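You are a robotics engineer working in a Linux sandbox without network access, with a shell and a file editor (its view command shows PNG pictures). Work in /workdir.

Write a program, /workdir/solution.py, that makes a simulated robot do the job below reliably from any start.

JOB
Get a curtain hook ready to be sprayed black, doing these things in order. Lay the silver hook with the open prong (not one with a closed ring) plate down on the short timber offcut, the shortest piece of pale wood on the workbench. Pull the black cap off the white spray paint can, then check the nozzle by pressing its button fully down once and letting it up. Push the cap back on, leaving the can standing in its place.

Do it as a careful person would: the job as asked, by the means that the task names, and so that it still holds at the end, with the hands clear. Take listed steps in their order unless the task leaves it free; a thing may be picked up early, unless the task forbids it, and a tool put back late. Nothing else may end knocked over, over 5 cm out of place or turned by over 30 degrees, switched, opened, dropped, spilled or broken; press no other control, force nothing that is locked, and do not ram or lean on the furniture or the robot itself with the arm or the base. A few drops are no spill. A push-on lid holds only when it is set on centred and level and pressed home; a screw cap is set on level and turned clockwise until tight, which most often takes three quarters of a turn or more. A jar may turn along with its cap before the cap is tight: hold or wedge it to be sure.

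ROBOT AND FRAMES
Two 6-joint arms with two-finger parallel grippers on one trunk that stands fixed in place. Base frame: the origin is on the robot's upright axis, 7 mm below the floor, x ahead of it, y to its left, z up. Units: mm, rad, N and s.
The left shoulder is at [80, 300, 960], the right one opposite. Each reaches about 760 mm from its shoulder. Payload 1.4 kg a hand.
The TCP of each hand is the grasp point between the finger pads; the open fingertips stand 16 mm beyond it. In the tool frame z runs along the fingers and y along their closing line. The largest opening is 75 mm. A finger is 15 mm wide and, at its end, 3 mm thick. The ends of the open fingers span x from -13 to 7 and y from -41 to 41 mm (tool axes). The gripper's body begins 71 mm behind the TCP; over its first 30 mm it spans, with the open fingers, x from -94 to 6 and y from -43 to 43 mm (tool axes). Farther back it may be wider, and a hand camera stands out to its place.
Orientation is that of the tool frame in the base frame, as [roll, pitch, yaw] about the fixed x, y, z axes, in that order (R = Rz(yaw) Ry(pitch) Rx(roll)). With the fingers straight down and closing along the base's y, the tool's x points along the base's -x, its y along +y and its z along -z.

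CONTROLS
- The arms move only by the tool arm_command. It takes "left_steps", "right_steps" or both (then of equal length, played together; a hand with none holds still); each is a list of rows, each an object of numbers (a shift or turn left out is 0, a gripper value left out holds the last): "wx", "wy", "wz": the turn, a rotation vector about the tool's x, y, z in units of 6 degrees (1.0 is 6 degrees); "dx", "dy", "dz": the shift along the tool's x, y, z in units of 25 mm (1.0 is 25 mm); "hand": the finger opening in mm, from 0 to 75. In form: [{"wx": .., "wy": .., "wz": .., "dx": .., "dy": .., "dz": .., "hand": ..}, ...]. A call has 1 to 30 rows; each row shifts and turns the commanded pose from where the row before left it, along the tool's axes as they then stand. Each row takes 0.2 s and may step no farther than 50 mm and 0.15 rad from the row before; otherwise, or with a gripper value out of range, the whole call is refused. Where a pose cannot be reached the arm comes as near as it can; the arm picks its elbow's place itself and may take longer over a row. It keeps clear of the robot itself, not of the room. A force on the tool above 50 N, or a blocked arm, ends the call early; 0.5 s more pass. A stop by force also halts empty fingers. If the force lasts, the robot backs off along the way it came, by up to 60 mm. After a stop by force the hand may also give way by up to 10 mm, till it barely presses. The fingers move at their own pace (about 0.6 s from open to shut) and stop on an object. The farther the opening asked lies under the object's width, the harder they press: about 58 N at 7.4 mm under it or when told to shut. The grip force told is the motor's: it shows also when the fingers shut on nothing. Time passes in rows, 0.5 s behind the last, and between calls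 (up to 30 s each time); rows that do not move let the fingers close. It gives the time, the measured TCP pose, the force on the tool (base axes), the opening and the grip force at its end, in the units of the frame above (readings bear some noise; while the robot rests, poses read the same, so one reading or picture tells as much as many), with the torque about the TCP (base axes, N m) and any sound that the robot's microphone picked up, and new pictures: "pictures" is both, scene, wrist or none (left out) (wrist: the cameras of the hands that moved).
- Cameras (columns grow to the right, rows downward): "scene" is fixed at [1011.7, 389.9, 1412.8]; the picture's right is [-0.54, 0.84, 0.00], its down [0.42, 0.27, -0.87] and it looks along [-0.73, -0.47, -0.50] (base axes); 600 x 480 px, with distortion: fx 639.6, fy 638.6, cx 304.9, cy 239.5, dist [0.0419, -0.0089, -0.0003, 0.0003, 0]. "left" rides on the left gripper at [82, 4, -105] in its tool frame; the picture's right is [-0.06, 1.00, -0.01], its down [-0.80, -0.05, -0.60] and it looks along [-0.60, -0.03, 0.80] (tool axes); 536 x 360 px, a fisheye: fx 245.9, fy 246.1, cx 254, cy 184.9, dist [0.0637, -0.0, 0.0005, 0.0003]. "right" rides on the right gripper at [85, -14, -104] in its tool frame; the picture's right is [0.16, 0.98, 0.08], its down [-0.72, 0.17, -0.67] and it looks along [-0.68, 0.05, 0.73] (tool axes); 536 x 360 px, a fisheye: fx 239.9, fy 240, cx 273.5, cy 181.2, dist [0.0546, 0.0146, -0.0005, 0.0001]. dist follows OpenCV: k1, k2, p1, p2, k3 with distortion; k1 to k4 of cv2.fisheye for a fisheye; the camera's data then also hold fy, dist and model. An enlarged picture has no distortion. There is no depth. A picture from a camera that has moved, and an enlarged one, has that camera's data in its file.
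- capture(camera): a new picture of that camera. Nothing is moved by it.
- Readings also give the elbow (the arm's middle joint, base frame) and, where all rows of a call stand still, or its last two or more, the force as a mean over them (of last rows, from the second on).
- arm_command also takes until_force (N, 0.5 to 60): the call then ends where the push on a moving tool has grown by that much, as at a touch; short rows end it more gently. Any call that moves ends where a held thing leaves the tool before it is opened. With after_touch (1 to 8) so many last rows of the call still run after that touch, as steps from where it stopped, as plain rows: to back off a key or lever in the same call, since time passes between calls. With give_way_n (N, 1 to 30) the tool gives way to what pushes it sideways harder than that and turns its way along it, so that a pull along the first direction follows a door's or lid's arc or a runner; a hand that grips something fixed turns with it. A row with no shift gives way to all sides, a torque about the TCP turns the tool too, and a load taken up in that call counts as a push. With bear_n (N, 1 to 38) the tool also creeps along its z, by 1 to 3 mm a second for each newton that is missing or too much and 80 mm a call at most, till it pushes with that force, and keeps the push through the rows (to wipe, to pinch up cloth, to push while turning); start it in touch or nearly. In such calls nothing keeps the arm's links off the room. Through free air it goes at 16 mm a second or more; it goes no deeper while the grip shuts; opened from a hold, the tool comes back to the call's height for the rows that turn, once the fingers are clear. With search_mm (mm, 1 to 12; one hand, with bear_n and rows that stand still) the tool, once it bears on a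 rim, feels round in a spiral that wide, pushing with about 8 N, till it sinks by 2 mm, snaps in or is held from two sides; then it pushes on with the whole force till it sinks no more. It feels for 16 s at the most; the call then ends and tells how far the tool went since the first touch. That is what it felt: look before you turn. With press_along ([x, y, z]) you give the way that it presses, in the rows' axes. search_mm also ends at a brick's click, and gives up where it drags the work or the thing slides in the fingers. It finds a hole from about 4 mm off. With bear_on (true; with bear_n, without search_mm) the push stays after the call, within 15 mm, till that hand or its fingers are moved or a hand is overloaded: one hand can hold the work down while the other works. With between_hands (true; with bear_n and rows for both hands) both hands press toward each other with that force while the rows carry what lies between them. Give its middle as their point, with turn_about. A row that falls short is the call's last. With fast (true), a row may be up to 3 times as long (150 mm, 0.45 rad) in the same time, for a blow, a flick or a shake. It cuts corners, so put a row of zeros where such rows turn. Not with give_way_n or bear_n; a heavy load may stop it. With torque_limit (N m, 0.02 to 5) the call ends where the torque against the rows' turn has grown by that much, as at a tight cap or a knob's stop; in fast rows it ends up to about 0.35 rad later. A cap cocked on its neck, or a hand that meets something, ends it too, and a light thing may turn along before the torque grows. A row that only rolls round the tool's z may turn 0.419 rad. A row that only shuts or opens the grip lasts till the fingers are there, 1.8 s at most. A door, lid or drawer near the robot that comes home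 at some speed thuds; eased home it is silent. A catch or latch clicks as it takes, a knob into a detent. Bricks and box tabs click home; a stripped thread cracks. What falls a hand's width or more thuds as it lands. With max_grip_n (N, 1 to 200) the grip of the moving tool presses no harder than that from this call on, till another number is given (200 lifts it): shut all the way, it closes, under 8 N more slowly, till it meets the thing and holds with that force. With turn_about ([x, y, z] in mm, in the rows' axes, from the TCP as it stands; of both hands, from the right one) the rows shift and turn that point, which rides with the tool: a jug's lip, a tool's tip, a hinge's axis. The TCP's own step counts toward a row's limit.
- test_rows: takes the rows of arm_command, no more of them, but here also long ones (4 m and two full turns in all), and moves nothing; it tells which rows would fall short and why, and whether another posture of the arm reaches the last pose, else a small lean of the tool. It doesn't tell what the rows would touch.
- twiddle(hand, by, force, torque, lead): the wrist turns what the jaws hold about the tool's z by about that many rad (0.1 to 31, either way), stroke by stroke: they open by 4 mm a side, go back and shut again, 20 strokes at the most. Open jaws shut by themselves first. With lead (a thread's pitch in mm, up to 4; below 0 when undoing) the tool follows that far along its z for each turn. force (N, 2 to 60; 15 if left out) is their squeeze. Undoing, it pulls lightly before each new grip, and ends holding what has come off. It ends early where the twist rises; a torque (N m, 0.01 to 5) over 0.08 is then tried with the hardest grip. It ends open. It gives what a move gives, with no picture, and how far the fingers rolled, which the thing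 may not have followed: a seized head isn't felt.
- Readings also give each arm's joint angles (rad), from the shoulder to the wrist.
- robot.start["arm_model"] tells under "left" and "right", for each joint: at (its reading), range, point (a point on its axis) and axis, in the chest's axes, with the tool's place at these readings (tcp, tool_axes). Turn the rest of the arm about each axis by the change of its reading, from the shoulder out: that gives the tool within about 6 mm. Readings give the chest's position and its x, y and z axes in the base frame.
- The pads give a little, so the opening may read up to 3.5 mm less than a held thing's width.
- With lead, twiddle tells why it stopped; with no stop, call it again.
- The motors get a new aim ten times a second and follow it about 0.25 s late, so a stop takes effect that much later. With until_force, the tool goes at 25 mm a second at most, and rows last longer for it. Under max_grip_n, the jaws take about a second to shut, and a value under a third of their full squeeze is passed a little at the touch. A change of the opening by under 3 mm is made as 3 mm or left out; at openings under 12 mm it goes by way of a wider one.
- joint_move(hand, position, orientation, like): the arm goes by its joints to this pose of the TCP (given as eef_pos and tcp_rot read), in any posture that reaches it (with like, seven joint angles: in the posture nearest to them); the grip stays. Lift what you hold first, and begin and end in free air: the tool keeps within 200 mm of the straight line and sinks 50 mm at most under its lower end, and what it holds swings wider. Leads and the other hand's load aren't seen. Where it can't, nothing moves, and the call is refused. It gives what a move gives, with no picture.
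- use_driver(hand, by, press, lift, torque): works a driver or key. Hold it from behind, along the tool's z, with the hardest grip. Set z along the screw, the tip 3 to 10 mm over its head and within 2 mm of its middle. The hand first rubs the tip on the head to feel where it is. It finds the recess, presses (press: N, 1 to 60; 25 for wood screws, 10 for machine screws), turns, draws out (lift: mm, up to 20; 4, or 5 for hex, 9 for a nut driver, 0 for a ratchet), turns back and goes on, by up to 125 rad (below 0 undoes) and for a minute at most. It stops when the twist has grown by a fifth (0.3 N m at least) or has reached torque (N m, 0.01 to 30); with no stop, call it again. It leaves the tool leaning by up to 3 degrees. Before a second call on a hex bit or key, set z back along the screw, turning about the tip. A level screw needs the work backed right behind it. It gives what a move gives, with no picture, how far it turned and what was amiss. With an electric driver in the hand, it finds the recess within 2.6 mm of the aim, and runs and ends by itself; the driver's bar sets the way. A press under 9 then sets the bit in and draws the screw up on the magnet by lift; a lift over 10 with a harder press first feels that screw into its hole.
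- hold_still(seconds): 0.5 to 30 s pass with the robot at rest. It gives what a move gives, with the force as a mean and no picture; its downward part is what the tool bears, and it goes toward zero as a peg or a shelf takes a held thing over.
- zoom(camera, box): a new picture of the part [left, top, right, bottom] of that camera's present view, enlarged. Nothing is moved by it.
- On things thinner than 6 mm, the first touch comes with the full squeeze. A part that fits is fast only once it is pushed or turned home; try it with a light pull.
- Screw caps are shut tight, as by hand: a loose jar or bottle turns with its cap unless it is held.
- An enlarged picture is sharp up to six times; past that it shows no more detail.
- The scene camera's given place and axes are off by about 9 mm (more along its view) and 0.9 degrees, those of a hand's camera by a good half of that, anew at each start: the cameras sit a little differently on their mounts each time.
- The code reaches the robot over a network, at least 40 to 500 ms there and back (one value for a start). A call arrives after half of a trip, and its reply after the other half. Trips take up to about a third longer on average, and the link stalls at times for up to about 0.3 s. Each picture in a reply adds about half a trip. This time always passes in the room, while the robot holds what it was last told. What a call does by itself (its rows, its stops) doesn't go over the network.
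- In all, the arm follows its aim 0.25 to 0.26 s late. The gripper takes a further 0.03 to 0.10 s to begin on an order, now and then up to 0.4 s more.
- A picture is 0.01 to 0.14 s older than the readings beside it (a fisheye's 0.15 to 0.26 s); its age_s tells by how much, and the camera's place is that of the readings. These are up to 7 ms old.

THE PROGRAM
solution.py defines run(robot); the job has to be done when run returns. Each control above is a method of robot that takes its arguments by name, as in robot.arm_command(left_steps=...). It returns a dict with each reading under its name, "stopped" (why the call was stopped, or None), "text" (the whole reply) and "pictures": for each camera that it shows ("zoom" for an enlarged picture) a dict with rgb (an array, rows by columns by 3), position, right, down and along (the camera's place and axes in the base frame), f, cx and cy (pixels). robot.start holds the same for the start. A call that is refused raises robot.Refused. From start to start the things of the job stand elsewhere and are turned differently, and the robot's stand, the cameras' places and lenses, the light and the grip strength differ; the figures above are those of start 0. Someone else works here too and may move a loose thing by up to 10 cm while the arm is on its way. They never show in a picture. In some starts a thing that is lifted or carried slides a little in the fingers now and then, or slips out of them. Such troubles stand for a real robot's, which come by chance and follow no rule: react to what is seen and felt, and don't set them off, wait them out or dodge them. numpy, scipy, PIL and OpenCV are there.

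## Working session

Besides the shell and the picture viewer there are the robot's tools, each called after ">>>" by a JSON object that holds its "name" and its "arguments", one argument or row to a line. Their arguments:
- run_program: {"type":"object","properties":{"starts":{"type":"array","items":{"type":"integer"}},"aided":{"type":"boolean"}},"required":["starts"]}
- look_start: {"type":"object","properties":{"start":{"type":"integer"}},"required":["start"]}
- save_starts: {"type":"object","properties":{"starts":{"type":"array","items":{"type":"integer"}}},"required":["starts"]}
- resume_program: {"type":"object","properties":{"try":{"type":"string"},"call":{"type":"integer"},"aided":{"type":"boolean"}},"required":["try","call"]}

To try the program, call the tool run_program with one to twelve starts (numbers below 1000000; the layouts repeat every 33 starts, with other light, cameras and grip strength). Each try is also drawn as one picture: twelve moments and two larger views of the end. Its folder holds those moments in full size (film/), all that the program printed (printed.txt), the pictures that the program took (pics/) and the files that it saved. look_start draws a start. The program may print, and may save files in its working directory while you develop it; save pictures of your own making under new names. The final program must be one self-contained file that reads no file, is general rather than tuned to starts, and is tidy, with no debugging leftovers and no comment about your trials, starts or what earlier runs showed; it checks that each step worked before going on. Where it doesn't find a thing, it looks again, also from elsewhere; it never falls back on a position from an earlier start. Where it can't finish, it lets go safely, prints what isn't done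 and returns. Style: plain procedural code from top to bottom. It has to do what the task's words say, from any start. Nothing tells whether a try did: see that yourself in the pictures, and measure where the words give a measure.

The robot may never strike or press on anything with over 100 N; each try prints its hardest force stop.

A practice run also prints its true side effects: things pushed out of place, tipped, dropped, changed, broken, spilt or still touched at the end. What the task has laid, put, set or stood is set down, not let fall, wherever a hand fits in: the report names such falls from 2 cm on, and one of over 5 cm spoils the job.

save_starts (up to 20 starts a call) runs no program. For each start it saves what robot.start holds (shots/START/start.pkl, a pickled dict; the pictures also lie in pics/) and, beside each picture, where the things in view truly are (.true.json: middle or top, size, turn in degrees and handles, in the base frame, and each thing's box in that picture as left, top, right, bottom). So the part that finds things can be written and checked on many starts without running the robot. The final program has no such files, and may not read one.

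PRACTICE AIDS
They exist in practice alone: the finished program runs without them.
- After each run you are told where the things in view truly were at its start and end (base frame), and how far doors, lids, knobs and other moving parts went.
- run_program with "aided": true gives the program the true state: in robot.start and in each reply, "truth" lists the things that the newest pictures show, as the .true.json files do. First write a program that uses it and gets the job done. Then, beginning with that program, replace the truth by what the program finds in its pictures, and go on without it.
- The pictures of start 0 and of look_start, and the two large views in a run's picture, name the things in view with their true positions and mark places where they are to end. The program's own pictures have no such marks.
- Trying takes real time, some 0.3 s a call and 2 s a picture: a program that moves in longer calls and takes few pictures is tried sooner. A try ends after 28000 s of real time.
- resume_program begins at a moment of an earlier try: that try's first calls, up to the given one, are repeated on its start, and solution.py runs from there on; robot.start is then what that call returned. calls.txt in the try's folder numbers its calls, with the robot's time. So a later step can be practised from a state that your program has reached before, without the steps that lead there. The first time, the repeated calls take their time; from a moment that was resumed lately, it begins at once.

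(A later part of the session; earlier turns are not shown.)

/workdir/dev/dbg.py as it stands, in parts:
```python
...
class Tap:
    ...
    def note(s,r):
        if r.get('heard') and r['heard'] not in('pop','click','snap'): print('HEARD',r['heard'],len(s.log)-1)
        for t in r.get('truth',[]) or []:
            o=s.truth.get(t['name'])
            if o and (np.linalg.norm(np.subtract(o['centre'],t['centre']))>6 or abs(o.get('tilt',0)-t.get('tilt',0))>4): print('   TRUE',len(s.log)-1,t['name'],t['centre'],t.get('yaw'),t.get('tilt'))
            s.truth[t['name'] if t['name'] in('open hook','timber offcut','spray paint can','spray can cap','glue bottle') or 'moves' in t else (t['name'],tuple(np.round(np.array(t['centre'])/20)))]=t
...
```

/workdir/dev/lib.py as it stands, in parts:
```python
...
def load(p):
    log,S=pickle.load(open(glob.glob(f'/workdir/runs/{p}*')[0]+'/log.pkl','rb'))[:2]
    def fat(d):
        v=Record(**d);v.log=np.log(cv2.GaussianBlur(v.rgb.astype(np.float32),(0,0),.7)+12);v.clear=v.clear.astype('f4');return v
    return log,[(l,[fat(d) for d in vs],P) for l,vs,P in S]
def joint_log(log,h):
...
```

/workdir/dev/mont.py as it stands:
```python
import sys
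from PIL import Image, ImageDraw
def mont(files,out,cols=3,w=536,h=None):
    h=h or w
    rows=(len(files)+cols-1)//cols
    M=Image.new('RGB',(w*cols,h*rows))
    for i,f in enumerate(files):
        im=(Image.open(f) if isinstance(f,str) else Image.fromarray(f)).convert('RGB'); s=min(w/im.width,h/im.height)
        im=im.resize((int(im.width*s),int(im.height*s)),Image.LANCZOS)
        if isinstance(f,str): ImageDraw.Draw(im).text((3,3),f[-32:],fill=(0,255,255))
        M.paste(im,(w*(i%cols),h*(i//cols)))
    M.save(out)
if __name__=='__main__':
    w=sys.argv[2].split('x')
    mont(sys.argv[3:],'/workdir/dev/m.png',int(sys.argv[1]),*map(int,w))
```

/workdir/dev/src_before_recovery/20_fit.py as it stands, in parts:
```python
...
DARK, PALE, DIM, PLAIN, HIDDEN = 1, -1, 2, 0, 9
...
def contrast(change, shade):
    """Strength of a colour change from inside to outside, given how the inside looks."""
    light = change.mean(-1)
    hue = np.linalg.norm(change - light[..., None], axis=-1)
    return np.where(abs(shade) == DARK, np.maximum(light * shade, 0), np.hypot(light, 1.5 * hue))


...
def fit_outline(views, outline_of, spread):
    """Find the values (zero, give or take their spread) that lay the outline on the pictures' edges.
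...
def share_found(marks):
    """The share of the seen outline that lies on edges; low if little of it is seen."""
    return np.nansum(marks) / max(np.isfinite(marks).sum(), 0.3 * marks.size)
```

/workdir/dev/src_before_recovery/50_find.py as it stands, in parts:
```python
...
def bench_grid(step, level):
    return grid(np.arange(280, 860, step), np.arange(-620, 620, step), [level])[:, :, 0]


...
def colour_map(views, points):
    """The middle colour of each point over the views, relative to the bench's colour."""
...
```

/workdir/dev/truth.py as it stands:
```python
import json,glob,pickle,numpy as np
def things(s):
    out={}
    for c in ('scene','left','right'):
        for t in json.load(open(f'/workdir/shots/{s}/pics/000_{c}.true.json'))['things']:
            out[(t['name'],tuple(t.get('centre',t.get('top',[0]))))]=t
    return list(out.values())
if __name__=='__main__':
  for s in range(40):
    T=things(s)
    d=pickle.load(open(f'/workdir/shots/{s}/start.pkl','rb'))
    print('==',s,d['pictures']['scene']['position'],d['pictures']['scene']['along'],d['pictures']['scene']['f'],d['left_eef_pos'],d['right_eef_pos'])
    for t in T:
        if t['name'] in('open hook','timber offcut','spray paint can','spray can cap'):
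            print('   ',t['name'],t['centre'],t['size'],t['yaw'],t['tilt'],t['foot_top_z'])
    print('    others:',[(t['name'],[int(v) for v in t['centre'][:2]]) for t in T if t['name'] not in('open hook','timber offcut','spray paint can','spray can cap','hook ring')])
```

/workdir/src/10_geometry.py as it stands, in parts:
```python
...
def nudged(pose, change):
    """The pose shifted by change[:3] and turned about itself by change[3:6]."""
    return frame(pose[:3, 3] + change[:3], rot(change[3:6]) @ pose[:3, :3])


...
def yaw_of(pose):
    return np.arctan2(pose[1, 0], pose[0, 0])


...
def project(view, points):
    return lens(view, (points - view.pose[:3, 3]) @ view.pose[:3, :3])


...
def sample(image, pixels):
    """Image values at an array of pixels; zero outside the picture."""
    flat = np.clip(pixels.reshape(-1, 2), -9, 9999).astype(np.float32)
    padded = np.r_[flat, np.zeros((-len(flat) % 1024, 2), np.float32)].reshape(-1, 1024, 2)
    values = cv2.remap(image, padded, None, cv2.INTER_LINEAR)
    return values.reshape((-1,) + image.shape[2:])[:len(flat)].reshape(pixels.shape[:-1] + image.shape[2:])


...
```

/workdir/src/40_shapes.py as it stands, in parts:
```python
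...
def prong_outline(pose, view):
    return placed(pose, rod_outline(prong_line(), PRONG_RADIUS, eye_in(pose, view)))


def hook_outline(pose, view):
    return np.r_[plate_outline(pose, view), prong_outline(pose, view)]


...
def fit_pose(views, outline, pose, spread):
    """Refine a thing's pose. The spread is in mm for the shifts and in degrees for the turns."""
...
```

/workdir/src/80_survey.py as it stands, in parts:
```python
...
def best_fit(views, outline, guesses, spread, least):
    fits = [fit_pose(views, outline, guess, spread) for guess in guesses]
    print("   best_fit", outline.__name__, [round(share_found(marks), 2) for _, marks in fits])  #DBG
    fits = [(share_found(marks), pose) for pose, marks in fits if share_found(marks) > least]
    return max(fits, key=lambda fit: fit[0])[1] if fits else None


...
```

>>> {"name": "run_program", "arguments": {
  "starts": [7,12,1],
  "aided": true
}}

```text
start 7: the program ran to its end; ended at 626 s after 274 calls; force stops 0; side effects: none; picture: runs/024_start7/film.png
truly, at the start (base frame, mm): open hook middle [489.0, 254.0, 829.0], turned 126.0 degrees; timber offcut middle [529.0, 53.0, 825.0], turned -156.0 degrees; spray paint can middle [650.0, -119.0, 896.0], turned -83.0 degrees; glue bottle middle [610.0, 386.0, 894.0], turned 167.0 degrees; long driver bit middle [706.0, -246.0, 854.0], turned -115.0 degrees; ring hook middle [704.0, 260.0, 817.0], turned -22.0 degrees; hook ring middle [712.0, 281.0, 812.0], turned to -7.0 degrees (shut -7.0, open 187.0); spray can cap middle [650.0, -119.0, 989.0], turned -83.0 degrees; pilot bit middle [723.0, -210.0, 864.0], turned -115.0 degrees; bit block middle [723.0, -210.0, 823.0], turned -115.0 degrees; ring hook middle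 [723.0, 152.0, 817.0], turned -136.0 degrees; hook ring middle [739.0, 136.0, 812.0], turned to -7.0 degrees (shut -7.0, open 187.0); wood screw middle [705.0, 55.0, 809.0], turned 10.0 degrees; drill battery middle [809.0, -274.0, 836.0], turned -37.0 degrees; wood screw middle [774.0, 93.0, 809.0], turned 136.0 degrees; two-by-four middle [697.0, 626.0, 825.0], turned -84.0 degrees
truly, at the end (base frame, mm): open hook middle [527.0, 52.0, 867.0], turned -156.0 degrees; timber offcut middle [529.0, 53.0, 825.0], turned -156.0 degrees; spray paint can middle [646.0, -119.0, 896.0], turned -84.0 degrees; spray can cap middle [646.0, -119.0, 989.0], turned -76.0 degrees; glue bottle middle [610.0, 386.0, 894.0], turned 167.0 degrees; long driver bit middle [706.0, -246.0, 854.0], turned -115.0 degrees; pilot bit middle [723.0, -210.0, 864.0], turned -115.0 degrees
truly, parts that move: hook ring turns from -7 (shut) to 187 (open) degrees: -7 at the start, -7 to -7 on the way, -7 at the end; hook ring turns from -7 (shut) to 187 (open) degrees: -7 at the start, -7 to -7 on the way, -7 at the end; hook ring turns from -7 (shut) to 187 (open) degrees: -7 at the start, -7 to -7 on the way, -7 at the end; blue drill speed switch slides from 0 (shut) to 13 (open) mm: 0 at the start, 0 to 0 on the way, 0 at the end; hook ring turns from -7 (shut) to 187 (open) degrees: -7 at the start, -7 to -7 on the way, -7 at the end; hook ring turns from -7 (shut) to 187 (open) degrees: -7 at the start, -7 to -7 on the way, -7 at the end; blue drill direction switch slides from -5 (shut) to 5 (open) mm: 5 at the start, 5 to 5 on the way, 5 at the end; blue drill clutch collar turns from 0 (shut) to 300 (open) degrees: 120 at the start, 120 to 120 on the way, 120 at the end
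3832 1622 1058
shift can [-86.1 -77.3   0. ]
popped at 7.5 pop most 17
wider cap
snapped at 18 of 32
wider can
The hook lies on the offcut; the can is tested and capped again.
cpu 49 calls 275

start 12: the program ran to its end; ended at 430 s after 211 calls; force stops 0; side effects: none; picture: runs/024_start12/film.png
truly, at the start (base frame, mm): open hook middle [583.0, 76.0, 823.0], turned -31.0 degrees; timber offcut middle [537.0, -43.0, 819.0], turned -172.0 degrees; spray paint can middle [556.0, -262.0, 889.0], turned 14.0 degrees; spray can cap middle [556.0, -262.0, 983.0], turned 14.0 degrees; glue bottle middle [533.0, -452.0, 887.0], turned -170.0 degrees; long driver bit middle [691.0, -383.0, 847.0], turned -104.0 degrees; pilot bit middle [701.0, -344.0, 857.0], turned -104.0 degrees; bit block middle [701.0, -344.0, 817.0], turned -104.0 degrees; ring hook middle [741.0, 128.0, 810.0], turned -90.0 degrees; drill battery middle [763.0, -161.0, 830.0], turned -88.0 degrees; wood screw middle [724.0, -76.0, 803.0], turned 43.0 degrees; hook ring middle [764.0, 128.0, 806.0], turned to -7.0 degrees (shut -7.0, open 187.0); blue cordless drill middle [774.0, -161.0, 967.0], turned -88.0 degrees; blue drill direction switch middle [788.0, -165.0, 997.0], slid to 5.0 (shut -5.0, open 5.0); blue drill lamp switch middle [805.0, -153.0, 881.0], slid to 0.0 (shut 0.0, open 13.0); two-by-four middle [782.0, 493.0, 819.0], turned -93.0 degrees
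truly, at the end (base frame, mm): open hook middle [534.0, -44.0, 861.0], turned 7.0 degrees; timber offcut middle [537.0, -43.0, 819.0], turned -172.0 degrees; spray paint can middle [558.0, -262.0, 889.0], turned 14.0 degrees; spray can cap middle [558.0, -262.0, 983.0], turned -5.0 degrees; glue bottle middle [533.0, -452.0, 887.0], turned -170.0 degrees; blue cordless drill middle [774.0, -161.0, 967.0], turned -88.0 degrees; blue drill speed switch middle [781.0, -161.0, 1076.0], slid to 0.0 (shut 0.0, open 13.0)
truly, parts that move: hook ring turns from -7 (shut) to 187 (open) degrees: -7 at the start, -7 to -7 on the way, -7 at the end; blue drill direction switch slides from -5 (shut) to 5 (open) mm: 5 at the start, 5 to 5 on the way, 5 at the end; blue drill lamp switch slides from 0 (shut) to 13 (open) mm: 0 at the start, 0 to 0 on the way, 0 at the end; blue drill trigger slides from 0 (shut) to 9 (open) mm: -0 at the start, -0 to -0 on the way, -0 at the end; blue drill speed switch slides from 0 (shut) to 13 (open) mm: 0 at the start, 0 to 0 on the way, 0 at the end; hook ring turns from -7 (shut) to 187 (open) degrees: -7 at the start, -7 to -7 on the way, -7 at the end; hook ring turns from -7 (shut) to 187 (open) degrees: -7 at the start, -7 to -7 on the way, -7 at the end; hook ring turns from -7 (shut) to 187 (open) degrees: -7 at the start, -7 to -7 on the way, -7 at the end
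6961 3091 2217
popped at 3.0 pop most 17
snapped at 24 of 33
The hook lies on the offcut; the can is tested and capped again.
cpu 41 calls 212

start 1: the program ran to its end; ended at 748 s after 374 calls; force stops 0; side effects: none; picture: runs/024_start1/film.png
truly, at the start (base frame, mm): open hook middle [625.0, 193.0, 817.0], turned -83.0 degrees; timber offcut middle [500.0, 132.0, 812.0], turned -50.0 degrees; spray paint can middle [593.0, -194.0, 883.0], turned -44.0 degrees; glue bottle middle [566.0, -390.0, 881.0], turned 175.0 degrees; spray can cap middle [593.0, -194.0, 976.0], turned -44.0 degrees; ring hook middle [699.0, 247.0, 804.0], turned -72.0 degrees; hook ring middle [721.0, 254.0, 799.0], turned to -7.0 degrees (shut -7.0, open 187.0); ring hook middle [702.0, 142.0, 804.0], turned -136.0 degrees; wood screw middle [652.0, 55.0, 797.0], turned -18.0 degrees; hook ring middle [718.0, 126.0, 799.0], turned to -7.0 degrees (shut -7.0, open 187.0); drill battery middle [785.0, -355.0, 823.0], turned -116.0 degrees; pilot bit middle [795.0, -183.0, 851.0], turned -57.0 degrees; bit block middle [795.0, -183.0, 810.0], turned -57.0 degrees; two-by-four middle [663.0, 616.0, 812.0], turned -82.0 degrees; ring hook middle [806.0, 272.0, 804.0], turned -37.0 degrees; wood screw middle [735.0, 54.0, 797.0], turned 155.0 degrees
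truly, at the end (base frame, mm): open hook middle [502.0, 131.0, 855.0], turned -50.0 degrees; timber offcut middle [500.0, 132.0, 812.0], turned -50.0 degrees; spray paint can middle [587.0, -191.0, 883.0], turned -47.0 degrees; spray can cap middle [587.0, -191.0, 976.0], turned -34.0 degrees; glue bottle middle [566.0, -390.0, 881.0], turned 175.0 degrees
truly, parts that move: hook ring turns from -7 (shut) to 187 (open) degrees: -7 at the start, -7 to -7 on the way, -7 at the end; hook ring turns from -7 (shut) to 187 (open) degrees: -7 at the start, -7 to -7 on the way, -7 at the end; hook ring turns from -7 (shut) to 187 (open) degrees: -7 at the start, -7 to -7 on the way, -7 at the end; blue drill speed switch slides from 0 (shut) to 13 (open) mm: 0 at the start, 0 to 0 on the way, 0 at the end; blue drill direction switch slides from -5 (shut) to 5 (open) mm: 5 at the start, 5 to 5 on the way, 5 at the end; hook ring turns from -7 (shut) to 187 (open) degrees: -7 at the start, -7 to -7 on the way, -7 at the end; hook ring turns from -7 (shut) to 187 (open) degrees: -7 at the start, -7 to -7 on the way, -7 at the end; blue drill lamp switch slides from 0 (shut) to 13 (open) mm: 0 at the start, 0 to 0 on the way, 0 at the end
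5322 2046 1390
Trouble: the hook is not where it should be.
Trouble: the hook is not to be seen.
wider hook
shift can [-78.4  41.9   0. ]
popped at 7.5 pop most 18
snapped at 24 of 33
STOP 9] | right_elbow: [88.9, -310.0, 1223.8] | left joints allow a turn about the tool's z of: [1.92, -2.094] | chest position: [-0.0, 0.1, 960.0] | chest axes: [[1.0, 0.0, 0.0], [0.0, 1.0, 0.0], [0.0, 0.0, 1.0]]
Trouble: an arm stopped: out of reach.
The hook lies on the offcut; the can is tested and capped again.
cpu 76 calls 375
```

```bash
cd /workdir; sed -n '/STEP pick_hook/,/STEP pull_cap/p' runs/024_start1/trace.txt | grep -v -E "best_fit plate|prong|^#[0-9]+ [0-9.]+ [lr] move \[ ?[34][0-9][0-9].{1,12} 10[78]" | cut -c1-150 | head -70
```

```text
   STEP pick_hook
   plan pick [635.8 171.4 811.4] heading 7 dip 60 clear 23 cost 9
#30 72.4 l grip [ 348.9  193.2 1081.7] miss [0. 0. 0.] [0. 0. 0.] F [ 2.3 -1.6  2.1] gap 60.0 0.0
   travel clear 29 legs 1
   TRUE 31 hook ring [718.0, 126.0, 799.0] None None
   TRUE 31 hook ring [721.0, 254.0, 799.0] None None
   TRUE 31 hook ring [841.0, 188.0, 799.0] None None
   TRUE 32 open hook [639.0, 245.0, 817.0] -83.0 0
   TRUE 32 hook ring [718.0, 126.0, 799.0] None None
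   TRUE 32 hook ring [721.0, 254.0, 799.0] None None
   TRUE 32 hook ring [841.0, 188.0, 799.0] None None
   TRUE 32 hook ring [819.0, 290.0, 799.0] None None
#32 85.1 l travel [621.7 170.4 869.2] miss [-0.8 -0.8 -1.8] [-0.1  0.3 -0.1] F [-7.3  2.1 -1. ] gap 60.0 0.2
   TRUE 33 hook ring [718.0, 126.0, 799.0] None None
   TRUE 33 hook ring [721.0, 254.0, 799.0] None None
   TRUE 33 hook ring [841.0, 188.0, 799.0] None None
   TRUE 33 hook ring [819.0, 290.0, 799.0] None None
   fit 3 hook [656.5 190.8 791.3] up [0.1 0. ] yaw -83.5 share 0.17
Trouble: the hook is not where it should be.
   TRUE 34 hook ring [718.0, 126.0, 799.0] None None
   TRUE 34 hook ring [721.0, 254.0, 799.0] None None
   TRUE 34 hook ring [841.0, 188.0, 799.0] None None
   TRUE 34 hook ring [819.0, 290.0, 799.0] None None
   TRUE 35 hook ring [718.0, 126.0, 799.0] None None
   TRUE 35 hook ring [721.0, 254.0, 799.0] None None
   TRUE 35 hook ring [841.0, 188.0, 799.0] None None
   TRUE 35 hook ring [819.0, 290.0, 799.0] None None
   travel clear 99 legs 1
   TRUE 36 hook ring [718.0, 126.0, 799.0] None None
   TRUE 36 hook ring [721.0, 254.0, 799.0] None None
   TRUE 36 hook ring [841.0, 188.0, 799.0] None None
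   TRUE 36 hook ring [819.0, 290.0, 799.0] None None
#36 89.5 r travel [ 350.6 -401.  1077.7] miss [-0.6  1.   2.3] [-0.  -0.3 -0.2] F [-0.7 -1.2  1.3] gap 75.0 0.0
   TRUE 37 hook ring [718.0, 126.0, 799.0] None None
   TRUE 37 hook ring [721.0, 254.0, 799.0] None None
   TRUE 37 hook ring [841.0, 188.0, 799.0] None None
   TRUE 37 hook ring [819.0, 290.0, 799.0] None None
#37 91.0 r grip [ 350.6 -401.  1077.7] miss [0. 0. 0.] [0. 0. 0.] F [-1.5 -0.2 -0.3] gap 75.0 0.0
   TRUE 38 hook ring [718.0, 126.0, 799.0] None None
   TRUE 38 hook ring [721.0, 254.0, 799.0] None None
   TRUE 38 hook ring [841.0, 188.0, 799.0] None None
   TRUE 38 hook ring [819.0, 290.0, 799.0] None None
#38 92.4 l move [621.4 169.6 869.2] miss [-0.6 -0.1 -1.9] [-0.   0.2 -0.1] F [-5.7  2.6  0.1] gap 60.0 0.1
   travel clear 30 legs 2
   TRUE 39 hook ring [721.0, 254.0, 799.0] None None
   TRUE 39 hook ring [718.0, 126.0, 799.0] None None
   TRUE 39 hook ring [819.0, 290.0, 799.0] None None
#41 110.4 l travel [ 350.2  400.7 1080.7] miss [-0.2 -0.7 -0.7] [-0.1  0.4 -0.1] F [4.  1.1 3. ] gap 60.0 0.1
#42 112.0 l grip [ 347.8  399.8 1080.3] miss [0. 0. 0.] [0. 0. 0.] F [-0.  -0.5 -0.8] gap 75.0 0.0
   TRUE 45 hook ring [721.0, 254.0, 799.0] None None
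   fit 4 survey bench 789.7
   rect [151.  56.]
   best_fit offcut_outline [np.float64(1.0), np.float64(0.24)]
   round [48. 15. 14.]
   best_fit capped_can_outline [np.float64(0.73), np.float64(0.18), np.float64(0.18), np.float64(0.73)]
   best_fit cap_outline [np.float64(0.82)]
   rect [16. 15. 15. 12. 10.  9.  9.  9.]
   rect [20. 20. 19. 19.]
Trouble: the hook is not to be seen.
   travel clear 99 legs 1
#71 157.6 r travel [ 349.2 -399.7 1080.4] miss [ 0.8 -0.3 -0.4] [-0. -0.  0.] F [ 3.2 -0.6  3.2] gap 75.0 0.1
#72 159.1 r grip [ 349.2 -399.7 1080.4] miss [0. 0. 0.] [0. 0. 0.] F [ 3.2 -0.8  2.8] gap 75.0 0.0
   travel clear 99 legs 1
#75 168.2 l travel [ 349.4  399.7 1079.6] miss [0.6 0.3 0.4] [ 0.1 -0.4  0.2] F [1.5 1.2 1.3] gap 75.0 0.2
#76 169.6 l grip [ 349.4  399.7 1079.6] miss [0. 0. 0.] [0. 0. 0.] F [1.5 1.4 1.1] gap 75.0 0.0
   fit 13 survey bench 789.7
   rect [154.  52.]
   best_fit offcut_outline [np.float64(1.0), np.float64(0.18)]
   round [50. 16. 16.]
   best_fit capped_can_outline [np.float64(0.71), np.float64(0.19), np.float64(0.17), np.float64(0.71)]
```

```bash
cd /workdir && grep -B8 -A8 "^STOP" runs/024_start1/trace.txt | cut -c1-150; grep -h -E "^ travel|  at |plan (press|refit)" runs/024_start*/trace.txt | cut -c1-130; cd dev; python3 - <<'E'
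from lib import *
log,S=pickle.load(open('/workdir/runs/024_start1/log.pkl','rb'))[:2]
for i,(n,k,r) in enumerate(log):
    if 'out of reach' in r.get('text',''): print(i,[l for l in r['text'].split('\n') if 'reach' in l], r['left_joint angles'])
E
```

```text
#331 648.1 l move [ 518.6 -160.2  925.3] miss [-1.   1.   4.9] [ 0.5  0.4 -0.1] F [  0.9  -0.7 -11.3] gap 65.7 50.1
   TRUE 332 spray paint can [584.0, -194.0, 884.0] -45.0 1
   TRUE 332 spray can cap [586.0, -195.0, 977.0] -33.0 1
#332 653.0 l move [ 593.6 -199.4  926.6] miss [4.1 0.4 3.6] [ 0.  -0.4  0.4] F [-9.4  6.7 -7.5] gap 65.7 49.7
#333 654.4 l move [ 596.2 -198.8  927.6] miss [ 1.5 -0.2  2.6] [-0.3 -0.5 -0.3] F [ 4.5 -3.6 -9.1] gap 65.7 50.1
#334 656.3 l move [ 597.4 -198.3  927.1] miss [ 0.3 -0.7 -6.9] [-0.2 -0.2 -0.2] F [-6.2  3.9 -8.5] gap 65.7 49.7
#335 658.3 l down [ 597.3 -198.6  923. ] miss [0. 0. 0.] [0. 0. 0.] F [-2.6  2.   1. ] gap 65.7 50.2
   fit 75 can [ 595.9 -199.5  796. ] up [ 1.1 -0.5] yaw -0.5 share 0.88
STOP 9] | right_elbow: [88.9, -310.0, 1223.8] | left joints allow a turn about the tool's z of: [1.92, -2.094] | chest position: [-0.0, 0.1, 960.0] | 
Trouble: an arm stopped: out of reach.
#339 662.5 r move [ 350.5 -401.4 1080.3] miss [-0.5  1.4 -0.3] [-0.1  0.1  0.1] F [-2.9  2.2 -2.8] gap 75.0 0.1
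   travel clear 99 legs 1
#340 664.1 r travel [ 349.1 -399.1 1080.7] miss [ 0.9 -0.9 -0.7] [ 0.   0.4 -0.3] F [ 2.8 -2.   2.3] gap 75.0 0.1
#341 665.5 r grip [ 349.1 -399.1 1080.7] miss [0. 0. 0.] [0. 0. 0.] F [ 2.7 -1.7  2.9] gap 75.0 0.1
#342 667.0 l grip [ 596.9 -198.5  922.2] miss [0. 0. 0.] [0. 0. 0.] F [-1.6  1.1 -0.1] gap 75.0 0.1
#343 670.8 l move [ 575.6 -147.5  977. ] miss [ -9.3   2.9 -14.7] [-0.4 -0.6 -0.2] F [ 4.4 -4.8 -1.4] gap 75.0 0.1
   travel clear 25 legs 2
   plan press [ 515.6 -157.9 1011.6] heading 17 dip 66 clear 240 cost 12
 travel -0.1 tip [-0.4  0.1  0.6] [8.5 2.6 8.4] -0.0 [([511.0, -155.0, 883.0], 0)] None
 travel 3.9 tip [-0.4  0.   0.3] [-0.5 -0.8 18.4] 4.0 [([511.0, -155.0, 883.0], 0)] click
  at 20 of 41 N
 travel 3.9 tip [-0.5  0.   0.3] [-3.2 -1.2 19.8] 4.0 [([511.0, -155.0, 883.0], 0)] None
  at 24 of 41 N
 travel 0.0 tip [-7.7 -3.2 37. ] [-3.9 -1.6 -1.4] -0.0 [([511.0, -155.0, 883.0], 0)] None
   plan refit [ 516.7 -160.2  977.2] heading 17 dip 55 clear 203 cost 0
   plan press [ 552.  -258.5 1017.2] heading 5 dip 60 clear 239 cost 15
 travel -0.0 tip [ 1.6 -0.   0.6] [5.6 1.  7. ] -0.0 [([558.0, -262.0, 889.0], 0)] None
 travel 2.0 tip [ 1.5 -0.   0.3] [-3.   0.  14.8] 2.2 [([558.0, -262.0, 889.0], 0)] click
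  at 20 of 34 N
 travel 3.2 tip [ 1.4 -0.   0.4] [-2.8 -0.6 17.7] 3.1 [([558.0, -262.0, 889.0], 0)] None
  at 24 of 34 N
 travel 4.0 tip [ 1.3 -0.   0.4] [ 1.4 -0.2 24.2] 4.0 [([558.0, -262.0, 889.0], 0)] None
  at 28 of 34 N
 travel 4.0 tip [ 1.3 -0.   0.3] [ 1.7  0.2 27.1] 4.0 [([558.0, -262.0, 889.0], 0)] None
  at 32 of 34 N
 travel 0.2 tip [-7.7  0.4 38.8] [-5.9 -1.6 -4.2] -0.0 [([558.0, -262.0, 889.0], 0)] None
   plan refit [ 550.7 -261.1  985. ] heading 5 dip 58 clear 206 cost 0
   plan press [ 553.9 -193.4 1026.4] heading 12 dip 60 clear 239 cost 18
 travel 0.0 tip [ 1.1 -0.2  0.6] [-0.4  0.7  3.9] -0.0 [([561.0, -193.0, 896.0], 0)] None
 travel 2.3 tip [ 1.  -0.2  0.4] [-2.3  0.  15.9] 2.3 [([561.0, -193.0, 896.0], 0)] click
  at 20 of 34 N
 travel 3.4 tip [ 0.9 -0.2  0.4] [-4.5 -1.6 18.6] 3.4 [([561.0, -193.0, 896.0], 0)] None
  at 24 of 34 N
 travel 4.0 tip [ 0.9 -0.2  0.3] [-1.   0.  23.5] 4.0 [([561.0, -193.0, 896.0], 0)] None
  at 28 of 34 N
 travel 0.2 tip [-7.5 -1.8 37.9] [-4.5 -0.7 -2.3] -0.0 [([561.0, -193.0, 896.0], 0)] None
   plan refit [ 553.7 -195.5  993.5] heading 12 dip 59 clear 205 cost 3
337 ["left hand out of reach, approached as far as the arm can: row 1 (row 1: the arm can't take that pose from this posture; short by 0.0 mm and 0.07 rad)"] [0.654, 1.183, 0.0, 0.902, -0.365, 1.183, -0.054]
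```

```bash
cd /workdir; sed -i "s/            if o and (np.linalg/            if o and t['name'] in('open hook','timber offcut','spray paint can','spray can cap','glue bottle') and (np.linalg/" dev/dbg.py; sed -i 's/\[round(share_found(marks), 2) for _, marks in fits\]/[int(100 * share_found(marks)) for _, marks in fits]/' src/80_survey.py; grep -v "hook ring" runs/024_start1/trace.txt | sed -n '/fit 4 survey/,/STEP pick_hook/p' | grep -E "best_fit plate|prong|rect" | cut -c1-120; cd dev; python3 - <<'E'
from lib import *
log,S=load('024_start1/')
JL=joint_log(log[:338],'left')
for i,Q,q,tau in JL[-6:]: print(i,(Q[-1]*1000).round(),((Q[-1]-q)*1000).round())
print(log[337][1]); print(log[337][2]['text'][:420])
print([l for l,_,_ in S[:30]])
V=S[4][1];pts=bench_grid(37/16,S[4][2]+2.5);im=colour_map(V,pts)
a=np.clip(128+im*150,0,255).astype('u1')[::-1,::-1][30:200,60:330]
b=np.clip(128+(im@np.float32([-1,0,1]))*400,0,255).astype('u1')[::-1,::-1][30:200,60:330]
cv2.imwrite('m.png',cv2.resize(np.vstack([a[...,::-1],np.dstack([b]*3)]),None,fx=3,fy=3))
E
```

```text
   rect [151.  56.]
   rect [16. 15. 15. 12. 10.  9.  9.  9.]
   rect [20. 20. 19. 19.]
   best_fit plate_outline [np.float64(0.02)]
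   best_fit plate_outline [np.float64(0.77)]
   fit 5 prong5 [708.2 136.3 788. ] up [0.5 0.6] yaw 43.7 share 0.60
   fit 6 prong10 [708.2 136.3 788. ] up [0.5 0.6] yaw -136.3 share 0.60
   best_fit plate_outline [np.float64(0.09)]
   best_fit plate_outline [np.float64(0.98)]
   fit 7 prong40 [649.2 238.5 786.6] up [ 0.3 -0.1] yaw 97.0 share 0.83
   fit 8 prong55 [649.2 238.5 786.6] up [ 0.3 -0.1] yaw -83.1 share 0.85
   best_fit plate_outline [np.float64(0.84)]
   fit 9 prong17 [704.5 240.6 789.3] up [0.4 0.2] yaw 107.5 share 0.64
   fit 10 prong5 [704.6 240.6 789.3] up [0.4 0.1] yaw -72.4 share 0.51
   best_fit plate_outline [np.float64(0.26)]
   best_fit plate_outline [np.float64(0.97)]
   fit 11 prong0 [807.1 264.5 789.5] up [ 0.2 -0. ] yaw 141.9 share 0.79
   fit 12 prong0 [807.1 264.5 789.5] up [ 0.2 -0. ] yaw -38.1 share 0.71
   best_fit plate_outline [np.float64(0.26)]
   best_fit plate_outline [np.float64(0.27)]
   rect [154.  52.]
   rect [16. 14. 14. 13. 10.  8.  8.  8.]
   rect [26. 23. 17. 17.]
   best_fit plate_outline [np.float64(0.99)]
   fit 14 prong30 [649.3 238.7 786.1] up [ 0.2 -0. ] yaw 97.0 share 0.77
   fit 15 prong62 [649.3 238.8 786. ] up [0.2 0.1] yaw -83.1 share 0.88Traceback (most recent call last):
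  File "<stdin>", line 2, in <module>
  File "/workdir/dev/lib.py", line 48, in load
    log,S=pickle.load(open(glob.glob(f'/workdir/runs/{p}*')[0]+'/log.pkl','rb'))[:2]
                      ~~~~^^^^^^^^^^^^^^^^^^^^^^^^^^^^^^^^^^^^^^^^^^^^^^^^^^^^^
NotADirectoryError: [Errno 20] Not a directory: '/workdir/runs/024_start1/fit055_cap.jpg/log.pkl'
```

```bash
cd /workdir/dev; sed -i "s#glob.glob(f'/workdir/runs/{p}\*')\[0\]#sorted(glob.glob(f'/workdir/runs/{p}*'))[0]#" lib.py; python3 - <<'E'
from lib import *
log,S=load('024_start1')
JL=joint_log(log[:338],'left')
for i,Q,q,tau in JL[-6:]: print(i,(Q[-1]*1000).round(),((Q[-1]-q)*1000).round())
print(log[337][1]['left_steps'][0]); print(log[337][2]['text'][:220]); print(log[335][2]['text'][:220])
E
cd ..; python3 dev/mont.py 3 380 runs/024_start1/fit00[12]* runs/024_start1/fit008* runs/024_start1/fit015* runs/024_start1/fit009* runs/024_start1/fit016*
```

```text
331 [ 699.  751. 1553. -909. 1229.  -47.] [   3.  -89.  -49. -160.   -4.   -2.]
332 [ 652. 1126.  841. -563. 1184.  -51.] [  -5.  -41.  -89. -172.   -5.   -4.]
333 [ 652. 1117.  832. -572. 1192.  -52.] [  -7.  -53.  -83. -200.  -10.   -2.]
334 [ 651. 1125.  830. -613. 1181.  -52.] [  -5.  -51.  -81. -234.  -16.    1.]
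335 [ 651. 1192.  875. -420. 1184.  -52.] [ -3.   5. -22. -52.  -2.   0.]
337 [ 651. 1192.  875. -420. 1184.  -52.] [ -4.   8. -26. -56.  -0.   3.]
{'dx': -4.547473508864641e-15, 'dy': 0.0, 'dz': 0.0, 'wx': 9.013794721935245e-16, 'wy': -9.620264238732485e-17, 'wz': -2.0668356176844585e-17, 'hand': 75.0}
t: 660.0
left_eef_pos: [599.7, -190.8, 913.2]
left_tcp_rot: [-3.124, 1.431, 2.114]
left_contact_force: [-1.6, 1.0, -0.3]
left_mean force: [-1.63, 1.36, 0.11]
left_moment: [0.01, 0.0, 0.01]
left_finger_gap: 75.0
left_grip
t: 658.3
left_eef_pos: [601.0, -190.4, 913.7]
left_tcp_rot: [-3.121, 1.435, 2.12]
left_contact_force: [-2.6, 2.0, 1.0]
left_moment: [0.13, 0.08, 0.01]
left_finger_gap: 65.7
left_grip_force: 50.2
left_joint angles: [0.654
```

View /workdir/dev/m.png

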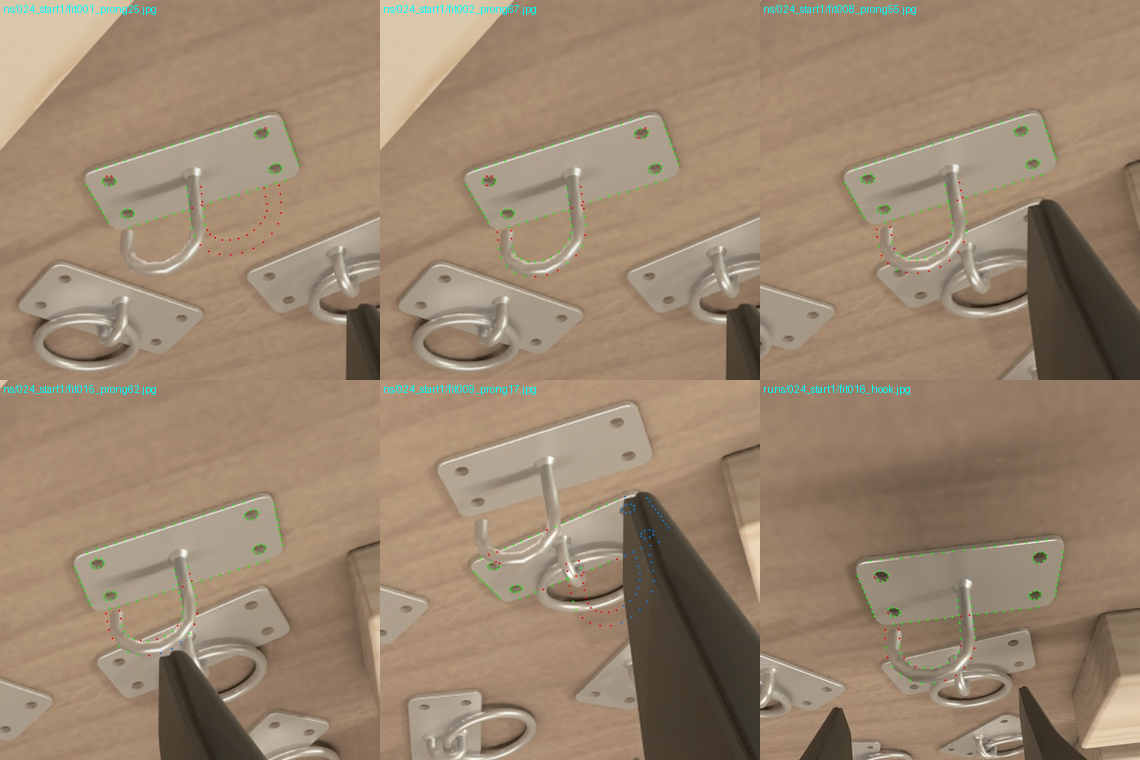

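```bash
cd /workdir; grep -v "hook ring" runs/024_start1/trace.txt | sed -n '/STEP put_can/,$p' | grep -E "weigh|travel \[|TRUE.*paint" | cut -c1-130 | head -30; cd dev; cat > t19.py <<'E'
from lib import *
import lib
rows=[]
for run in sys.argv[1:]:
    log,S=load(run);V=[(l,v[0],P) for l,v,P in S if l=='hook']
    out=[]
    for l,v,P in V:
        P,m=fit_pose([v],plate_outline,P,[1,1,2,1,1,1])
        if share_found(m)<.7: continue
        def o(x,view):
            lib.PRONG_RADIUS,lib.PRONG_BEND,lib.PRONG_RISE=2.75+x[0],15+x[1],28+x[2]
            return hook_outline(nudged(P,x[3:]),view)
        x,m=fit_outline([v],o,[.2,.4,.8,.2,.2,.3,.004,.004,.002]);out.append(np.r_[x[:3],share_found(m[:,-40:])])
    print(run,len(out),np.median(out,0),np.std(out,0))
E
python3 t19.py 024_start1 024_start7 024_start12 017_start31 014_start12
```

```text
#291 578.8 r travel [ 351.  -399.1 1081.3] miss [-1.  -0.9 -1.3] [ 0.   0.6 -0.1] F [ 0.7 -0.4 -1.5] gap 75.0 0.0
#296 602.6 l travel [ 487.7 -111.   999.5] miss [ -2.8   8.7 -43.3] [3.8 4.7 1. ] F [-2.5  1.7  1.6] gap 75.0 0.0
#315 631.0 l weigh 1.0 [ 517.8 -159.1  920.5] miss [0. 0. 0.] [0. 0. 0.] F [-2.3  2.3 -1.1] gap 65.7 49.6
#316 632.1 l weigh 1.5 [ 518.  -159.1  920.8] miss [0. 0. 0.] [0. 0. 0.] F [-4.4  1.8 -0.4] gap 65.7 50.1
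#317 633.1 l weigh 2.0 [ 518.3 -158.9  920.9] miss [0. 0. 0.] [0. 0. 0.] F [-7.1  5.2 -1.1] gap 65.7 49.7
#318 634.1 l weigh 2.5 [ 518.3 -159.   921. ] miss [0. 0. 0.] [0. 0. 0.] F [-2.5  2.5 -0.9] gap 65.7 50.2
#319 635.1 l weigh 3.0 [ 518.4 -158.8  921.2] miss [0. 0. 0.] [0. 0. 0.] F [-2.5  0.7 -3. ] gap 65.7 50.7
#320 636.2 l weigh 3.5 [ 518.6 -158.8  921.7] miss [0. 0. 0.] [0. 0. 0.] F [-2.4  2.3 -2. ] gap 65.7 50.7
#321 637.2 l weigh 4.0 [ 518.6 -158.8  921.6] miss [0. 0. 0.] [0. 0. 0.] F [-3.9  2.9 -3. ] gap 65.7 50.3
#322 638.3 l weigh 4.5 [ 518.8 -158.8  922. ] miss [0. 0. 0.] [0. 0. 0.] F [-0.4  0.8 -3.9] gap 65.7 50.2
#323 639.3 l weigh 5.0 [ 518.7 -158.9  922.1] miss [0. 0. 0.] [0. 0. 0.] F [-3.8  2.6 -3.2] gap 65.7 49.7
#324 640.3 l weigh 5.5 [ 519.2 -158.7  922.1] miss [0. 0. 0.] [0. 0. 0.] F [-2.8  1.4 -4.6] gap 65.7 50.4
#325 641.3 l weigh 6.0 [ 518.8 -159.1  922.7] miss [0. 0. 0.] [0. 0. 0.] F [-4.6  3.  -4.8] gap 65.7 50.5
#326 642.4 l weigh 6.5 [ 518.9 -159.2  922.9] miss [0. 0. 0.] [0. 0. 0.] F [-3.7  2.8 -5. ] gap 65.7 50.0
#327 643.4 l weigh 7.0 [ 519.  -159.2  922.7] miss [0. 0. 0.] [0. 0. 0.] F [-3.4  3.  -5.1] gap 65.7 50.2
#328 644.4 l weigh 7.5 [ 519.3 -159.3  923.4] miss [0. 0. 0.] [0. 0. 0.] F [-2.3  1.2 -7.8] gap 65.7 50.5
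#329 645.5 l weigh 8.0 [ 519.8 -159.2  924.1] miss [0. 0. 0.] [0. 0. 0.] F [-3.6  2.5 -6.3] gap 65.7 49.9
#330 646.5 l weigh 8.5 [ 519.6 -159.3  924.3] miss [0. 0. 0.] [0. 0. 0.] F [-3.2  2.2 -6.6] gap 65.7 49.8
   TRUE 332 spray paint can [584.0, -194.0, 884.0] -45.0 1
#340 664.1 r travel [ 349.1 -399.1 1080.7] miss [ 0.9 -0.9 -0.7] [ 0.   0.4 -0.3] F [ 2.8 -2.   2.3] gap 75.0 0.1
#347 691.9 l travel [ 354.4  402.  1089.2] miss [-4.4 -2.  -9.2] [-0.6  2.7 -0. ] F [-0.2 -0.3 -2.3] gap 75.0 0.0
#349 695.5 l travel [ 356.1  402.4 1088. ] miss [-6.1 -2.4 -8. ] [-0.8  2.6  0.3] F [ 0.4 -0.5  1.6] gap 75.0 0.0
#369 737.5 r travel [ 349.9 -399.5 1080.9] miss [ 0.1 -0.5 -0.9] [-0.1  0.3 -0. ] F [-2.   1.6 -1.8] gap 75.0 0.0
#370 740.2 l travel [ 344.7  198.6 1091.7] miss [ -4.7   1.4 -11.7] [1.6 3.1 0.3] F [3.3 0.1 2.4] gap 75.0 0.0
#372 747.9 r travel [ 340.9 -198.2 1082. ] miss [-0.9 -1.8 -2. ] [-0.6  0.5  0.2] F [ 2.8 -0.2  2.8] gap 75.0 0.1
024_start1 8 [-0.08 -0.08  0.09  0.74] [0.04 0.06 0.14 0.09]
024_start7 8 [-0.03 -0.02 -0.05  0.54] [0.03 0.01 0.08 0.2 ]
024_start12 7 [-0.08 -0.01 -0.08  0.62] [0.04 0.03 0.1  0.11]
017_start31 7 [-0.06 -0.05 -0.09  0.4 ] [0.03 0.04 0.14 0.2 ]
014_start12 6 [-0.07  0.   -0.05  0.62] [0.02 0.02 0.09 0.05]
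```

```bash
cd /workdir/dev; cat > t20.py <<'E'
from lib import *
import glob
def prong_score(view, pose):
    flanks = prong_outline(pose, view)
    scan = project(view, flanks[:, None, :3] + np.linspace(-2, 2.5, 10)[:, None] * flanks[:, None, 6:9])
    colour, seen = sample(view.log, scan).reshape(2, -1, 10, 3), (sample(view.clear, scan) > 0.99).all(1).reshape(2, -1).all(0)
    change = ndimage.uniform_filter1d(colour[:, :, 3:] - colour[:, :, :-3], 1, axis=1)
    edge = np.tanh(contrast(change, PLAIN).max(2).min(0) / 0.1)
    grey = colour @ [-1, 0, 1]
    tint = np.tanh((grey[:, :, 6:].mean((0, 2)) - grey[:, :, :2].mean(2).max(0)) / 0.06)
    return edge, tint, seen
for p in sorted(sum([glob.glob('/workdir/runs/%s*'%a) for a in sys.argv[1:]],[])):
    try: log,S=load(p.split('/')[-1])
    except Exception: continue
    H=[t for n,k,r in log for t in r.get('truth',[]) if t['name']=='open hook']
    for i,(l,v,P) in enumerate(S):
        if not l.startswith('prong'): continue
        ok=any(np.linalg.norm(P[:2,3]-t['centre'][:2])<25 and np.cos(yaw_of(P)-np.radians(t['yaw']))>.8 for t in H)
        e,t,seen=prong_score(v[0],P)
        print(p[-11:],i,l,'TRUE' if ok else '    ','edge %.2f'%e.mean(),e.reshape(4,5).mean(1),'tint %.2f'%t[5:].mean(),t.reshape(4,5).mean(1),seen.sum())
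E
python3 t20.py 024 017 010_start1 009
```

```text
017_start31 0 prong75 TRUE edge 0.94 [0.97 0.96 0.99 0.82] tint -0.16 [ 0.03 -0.28  0.31 -0.52] 20
/017_start7 0 prong65 TRUE edge 0.93 [0.98 0.87 1.   0.88] tint 0.37 [-0.14  0.72  1.   -0.59] 20
/024_start1 1 prong25      edge 0.53 [0.99 0.58 0.38 0.16] tint -0.03 [ 0.53  0.07 -0.11 -0.06] 20
/024_start1 2 prong67 TRUE edge 0.98 [0.99 0.99 0.99 0.94] tint 0.99 [0.53 1.   1.   0.96] 20
/024_start1 5 prong5      edge 0.47 [0.96 0.35 0.35 0.2 ] tint -0.05 [-0.3  -0.12  0.03 -0.07] 20
/024_start1 6 prong10      edge 0.76 [0.96 0.69 0.64 0.73] tint -0.50 [-0.3  -0.91 -0.54 -0.05] 20
/024_start1 7 prong40      edge 0.65 [1.   0.65 0.38 0.59] tint -0.14 [ 0.53  0.02 -0.2  -0.25] 14
/024_start1 8 prong55 TRUE edge 0.96 [1.   0.99 0.94 0.93] tint 0.18 [ 0.54 -0.06  0.04  0.57] 20
/024_start1 9 prong17      edge 0.51 [0.85 0.64 0.36 0.2 ] tint -0.45 [ 0.34 -0.6  -0.26 -0.51] 11
/024_start1 10 prong5      edge 0.47 [0.85 0.55 0.3  0.17] tint -0.18 [ 0.34 -0.54  0.07 -0.06] 20
/024_start1 11 prong0      edge 0.31 [0.35 0.28 0.28 0.33] tint -0.26 [-0.02  0.09 -0.1  -0.75] 0
/024_start1 12 prong0      edge 0.35 [0.35 0.35 0.48 0.21] tint -0.06 [-0.02  0.04 -0.14 -0.09] 3
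/024_start1 14 prong30      edge 0.56 [1.   0.66 0.19 0.39] tint -0.12 [ 0.45  0.04 -0.18 -0.22] 20
/024_start1 15 prong62 TRUE edge 0.97 [1.   0.99 0.96 0.92] tint 0.12 [ 0.45  0.02 -0.36  0.72] 17
/024_start1 77 prong65 TRUE edge 0.96 [0.92 0.95 1.   0.96] tint 0.08 [-0.51  0.11 -0.04  0.18] 20
024_start12 1 prong42      edge 0.65 [0.95 0.98 0.55 0.11] tint -0.17 [-0.7  -0.35 -0.25  0.09] 20
024_start12 2 prong72 TRUE edge 0.96 [0.94 0.97 0.97 0.97] tint 0.43 [-0.7   0.26  0.98  0.06] 20
/024_start7 1 prong72 TRUE edge 0.93 [0.98 0.87 1.   0.85] tint 0.37 [-0.11  0.71  1.   -0.59] 20
```

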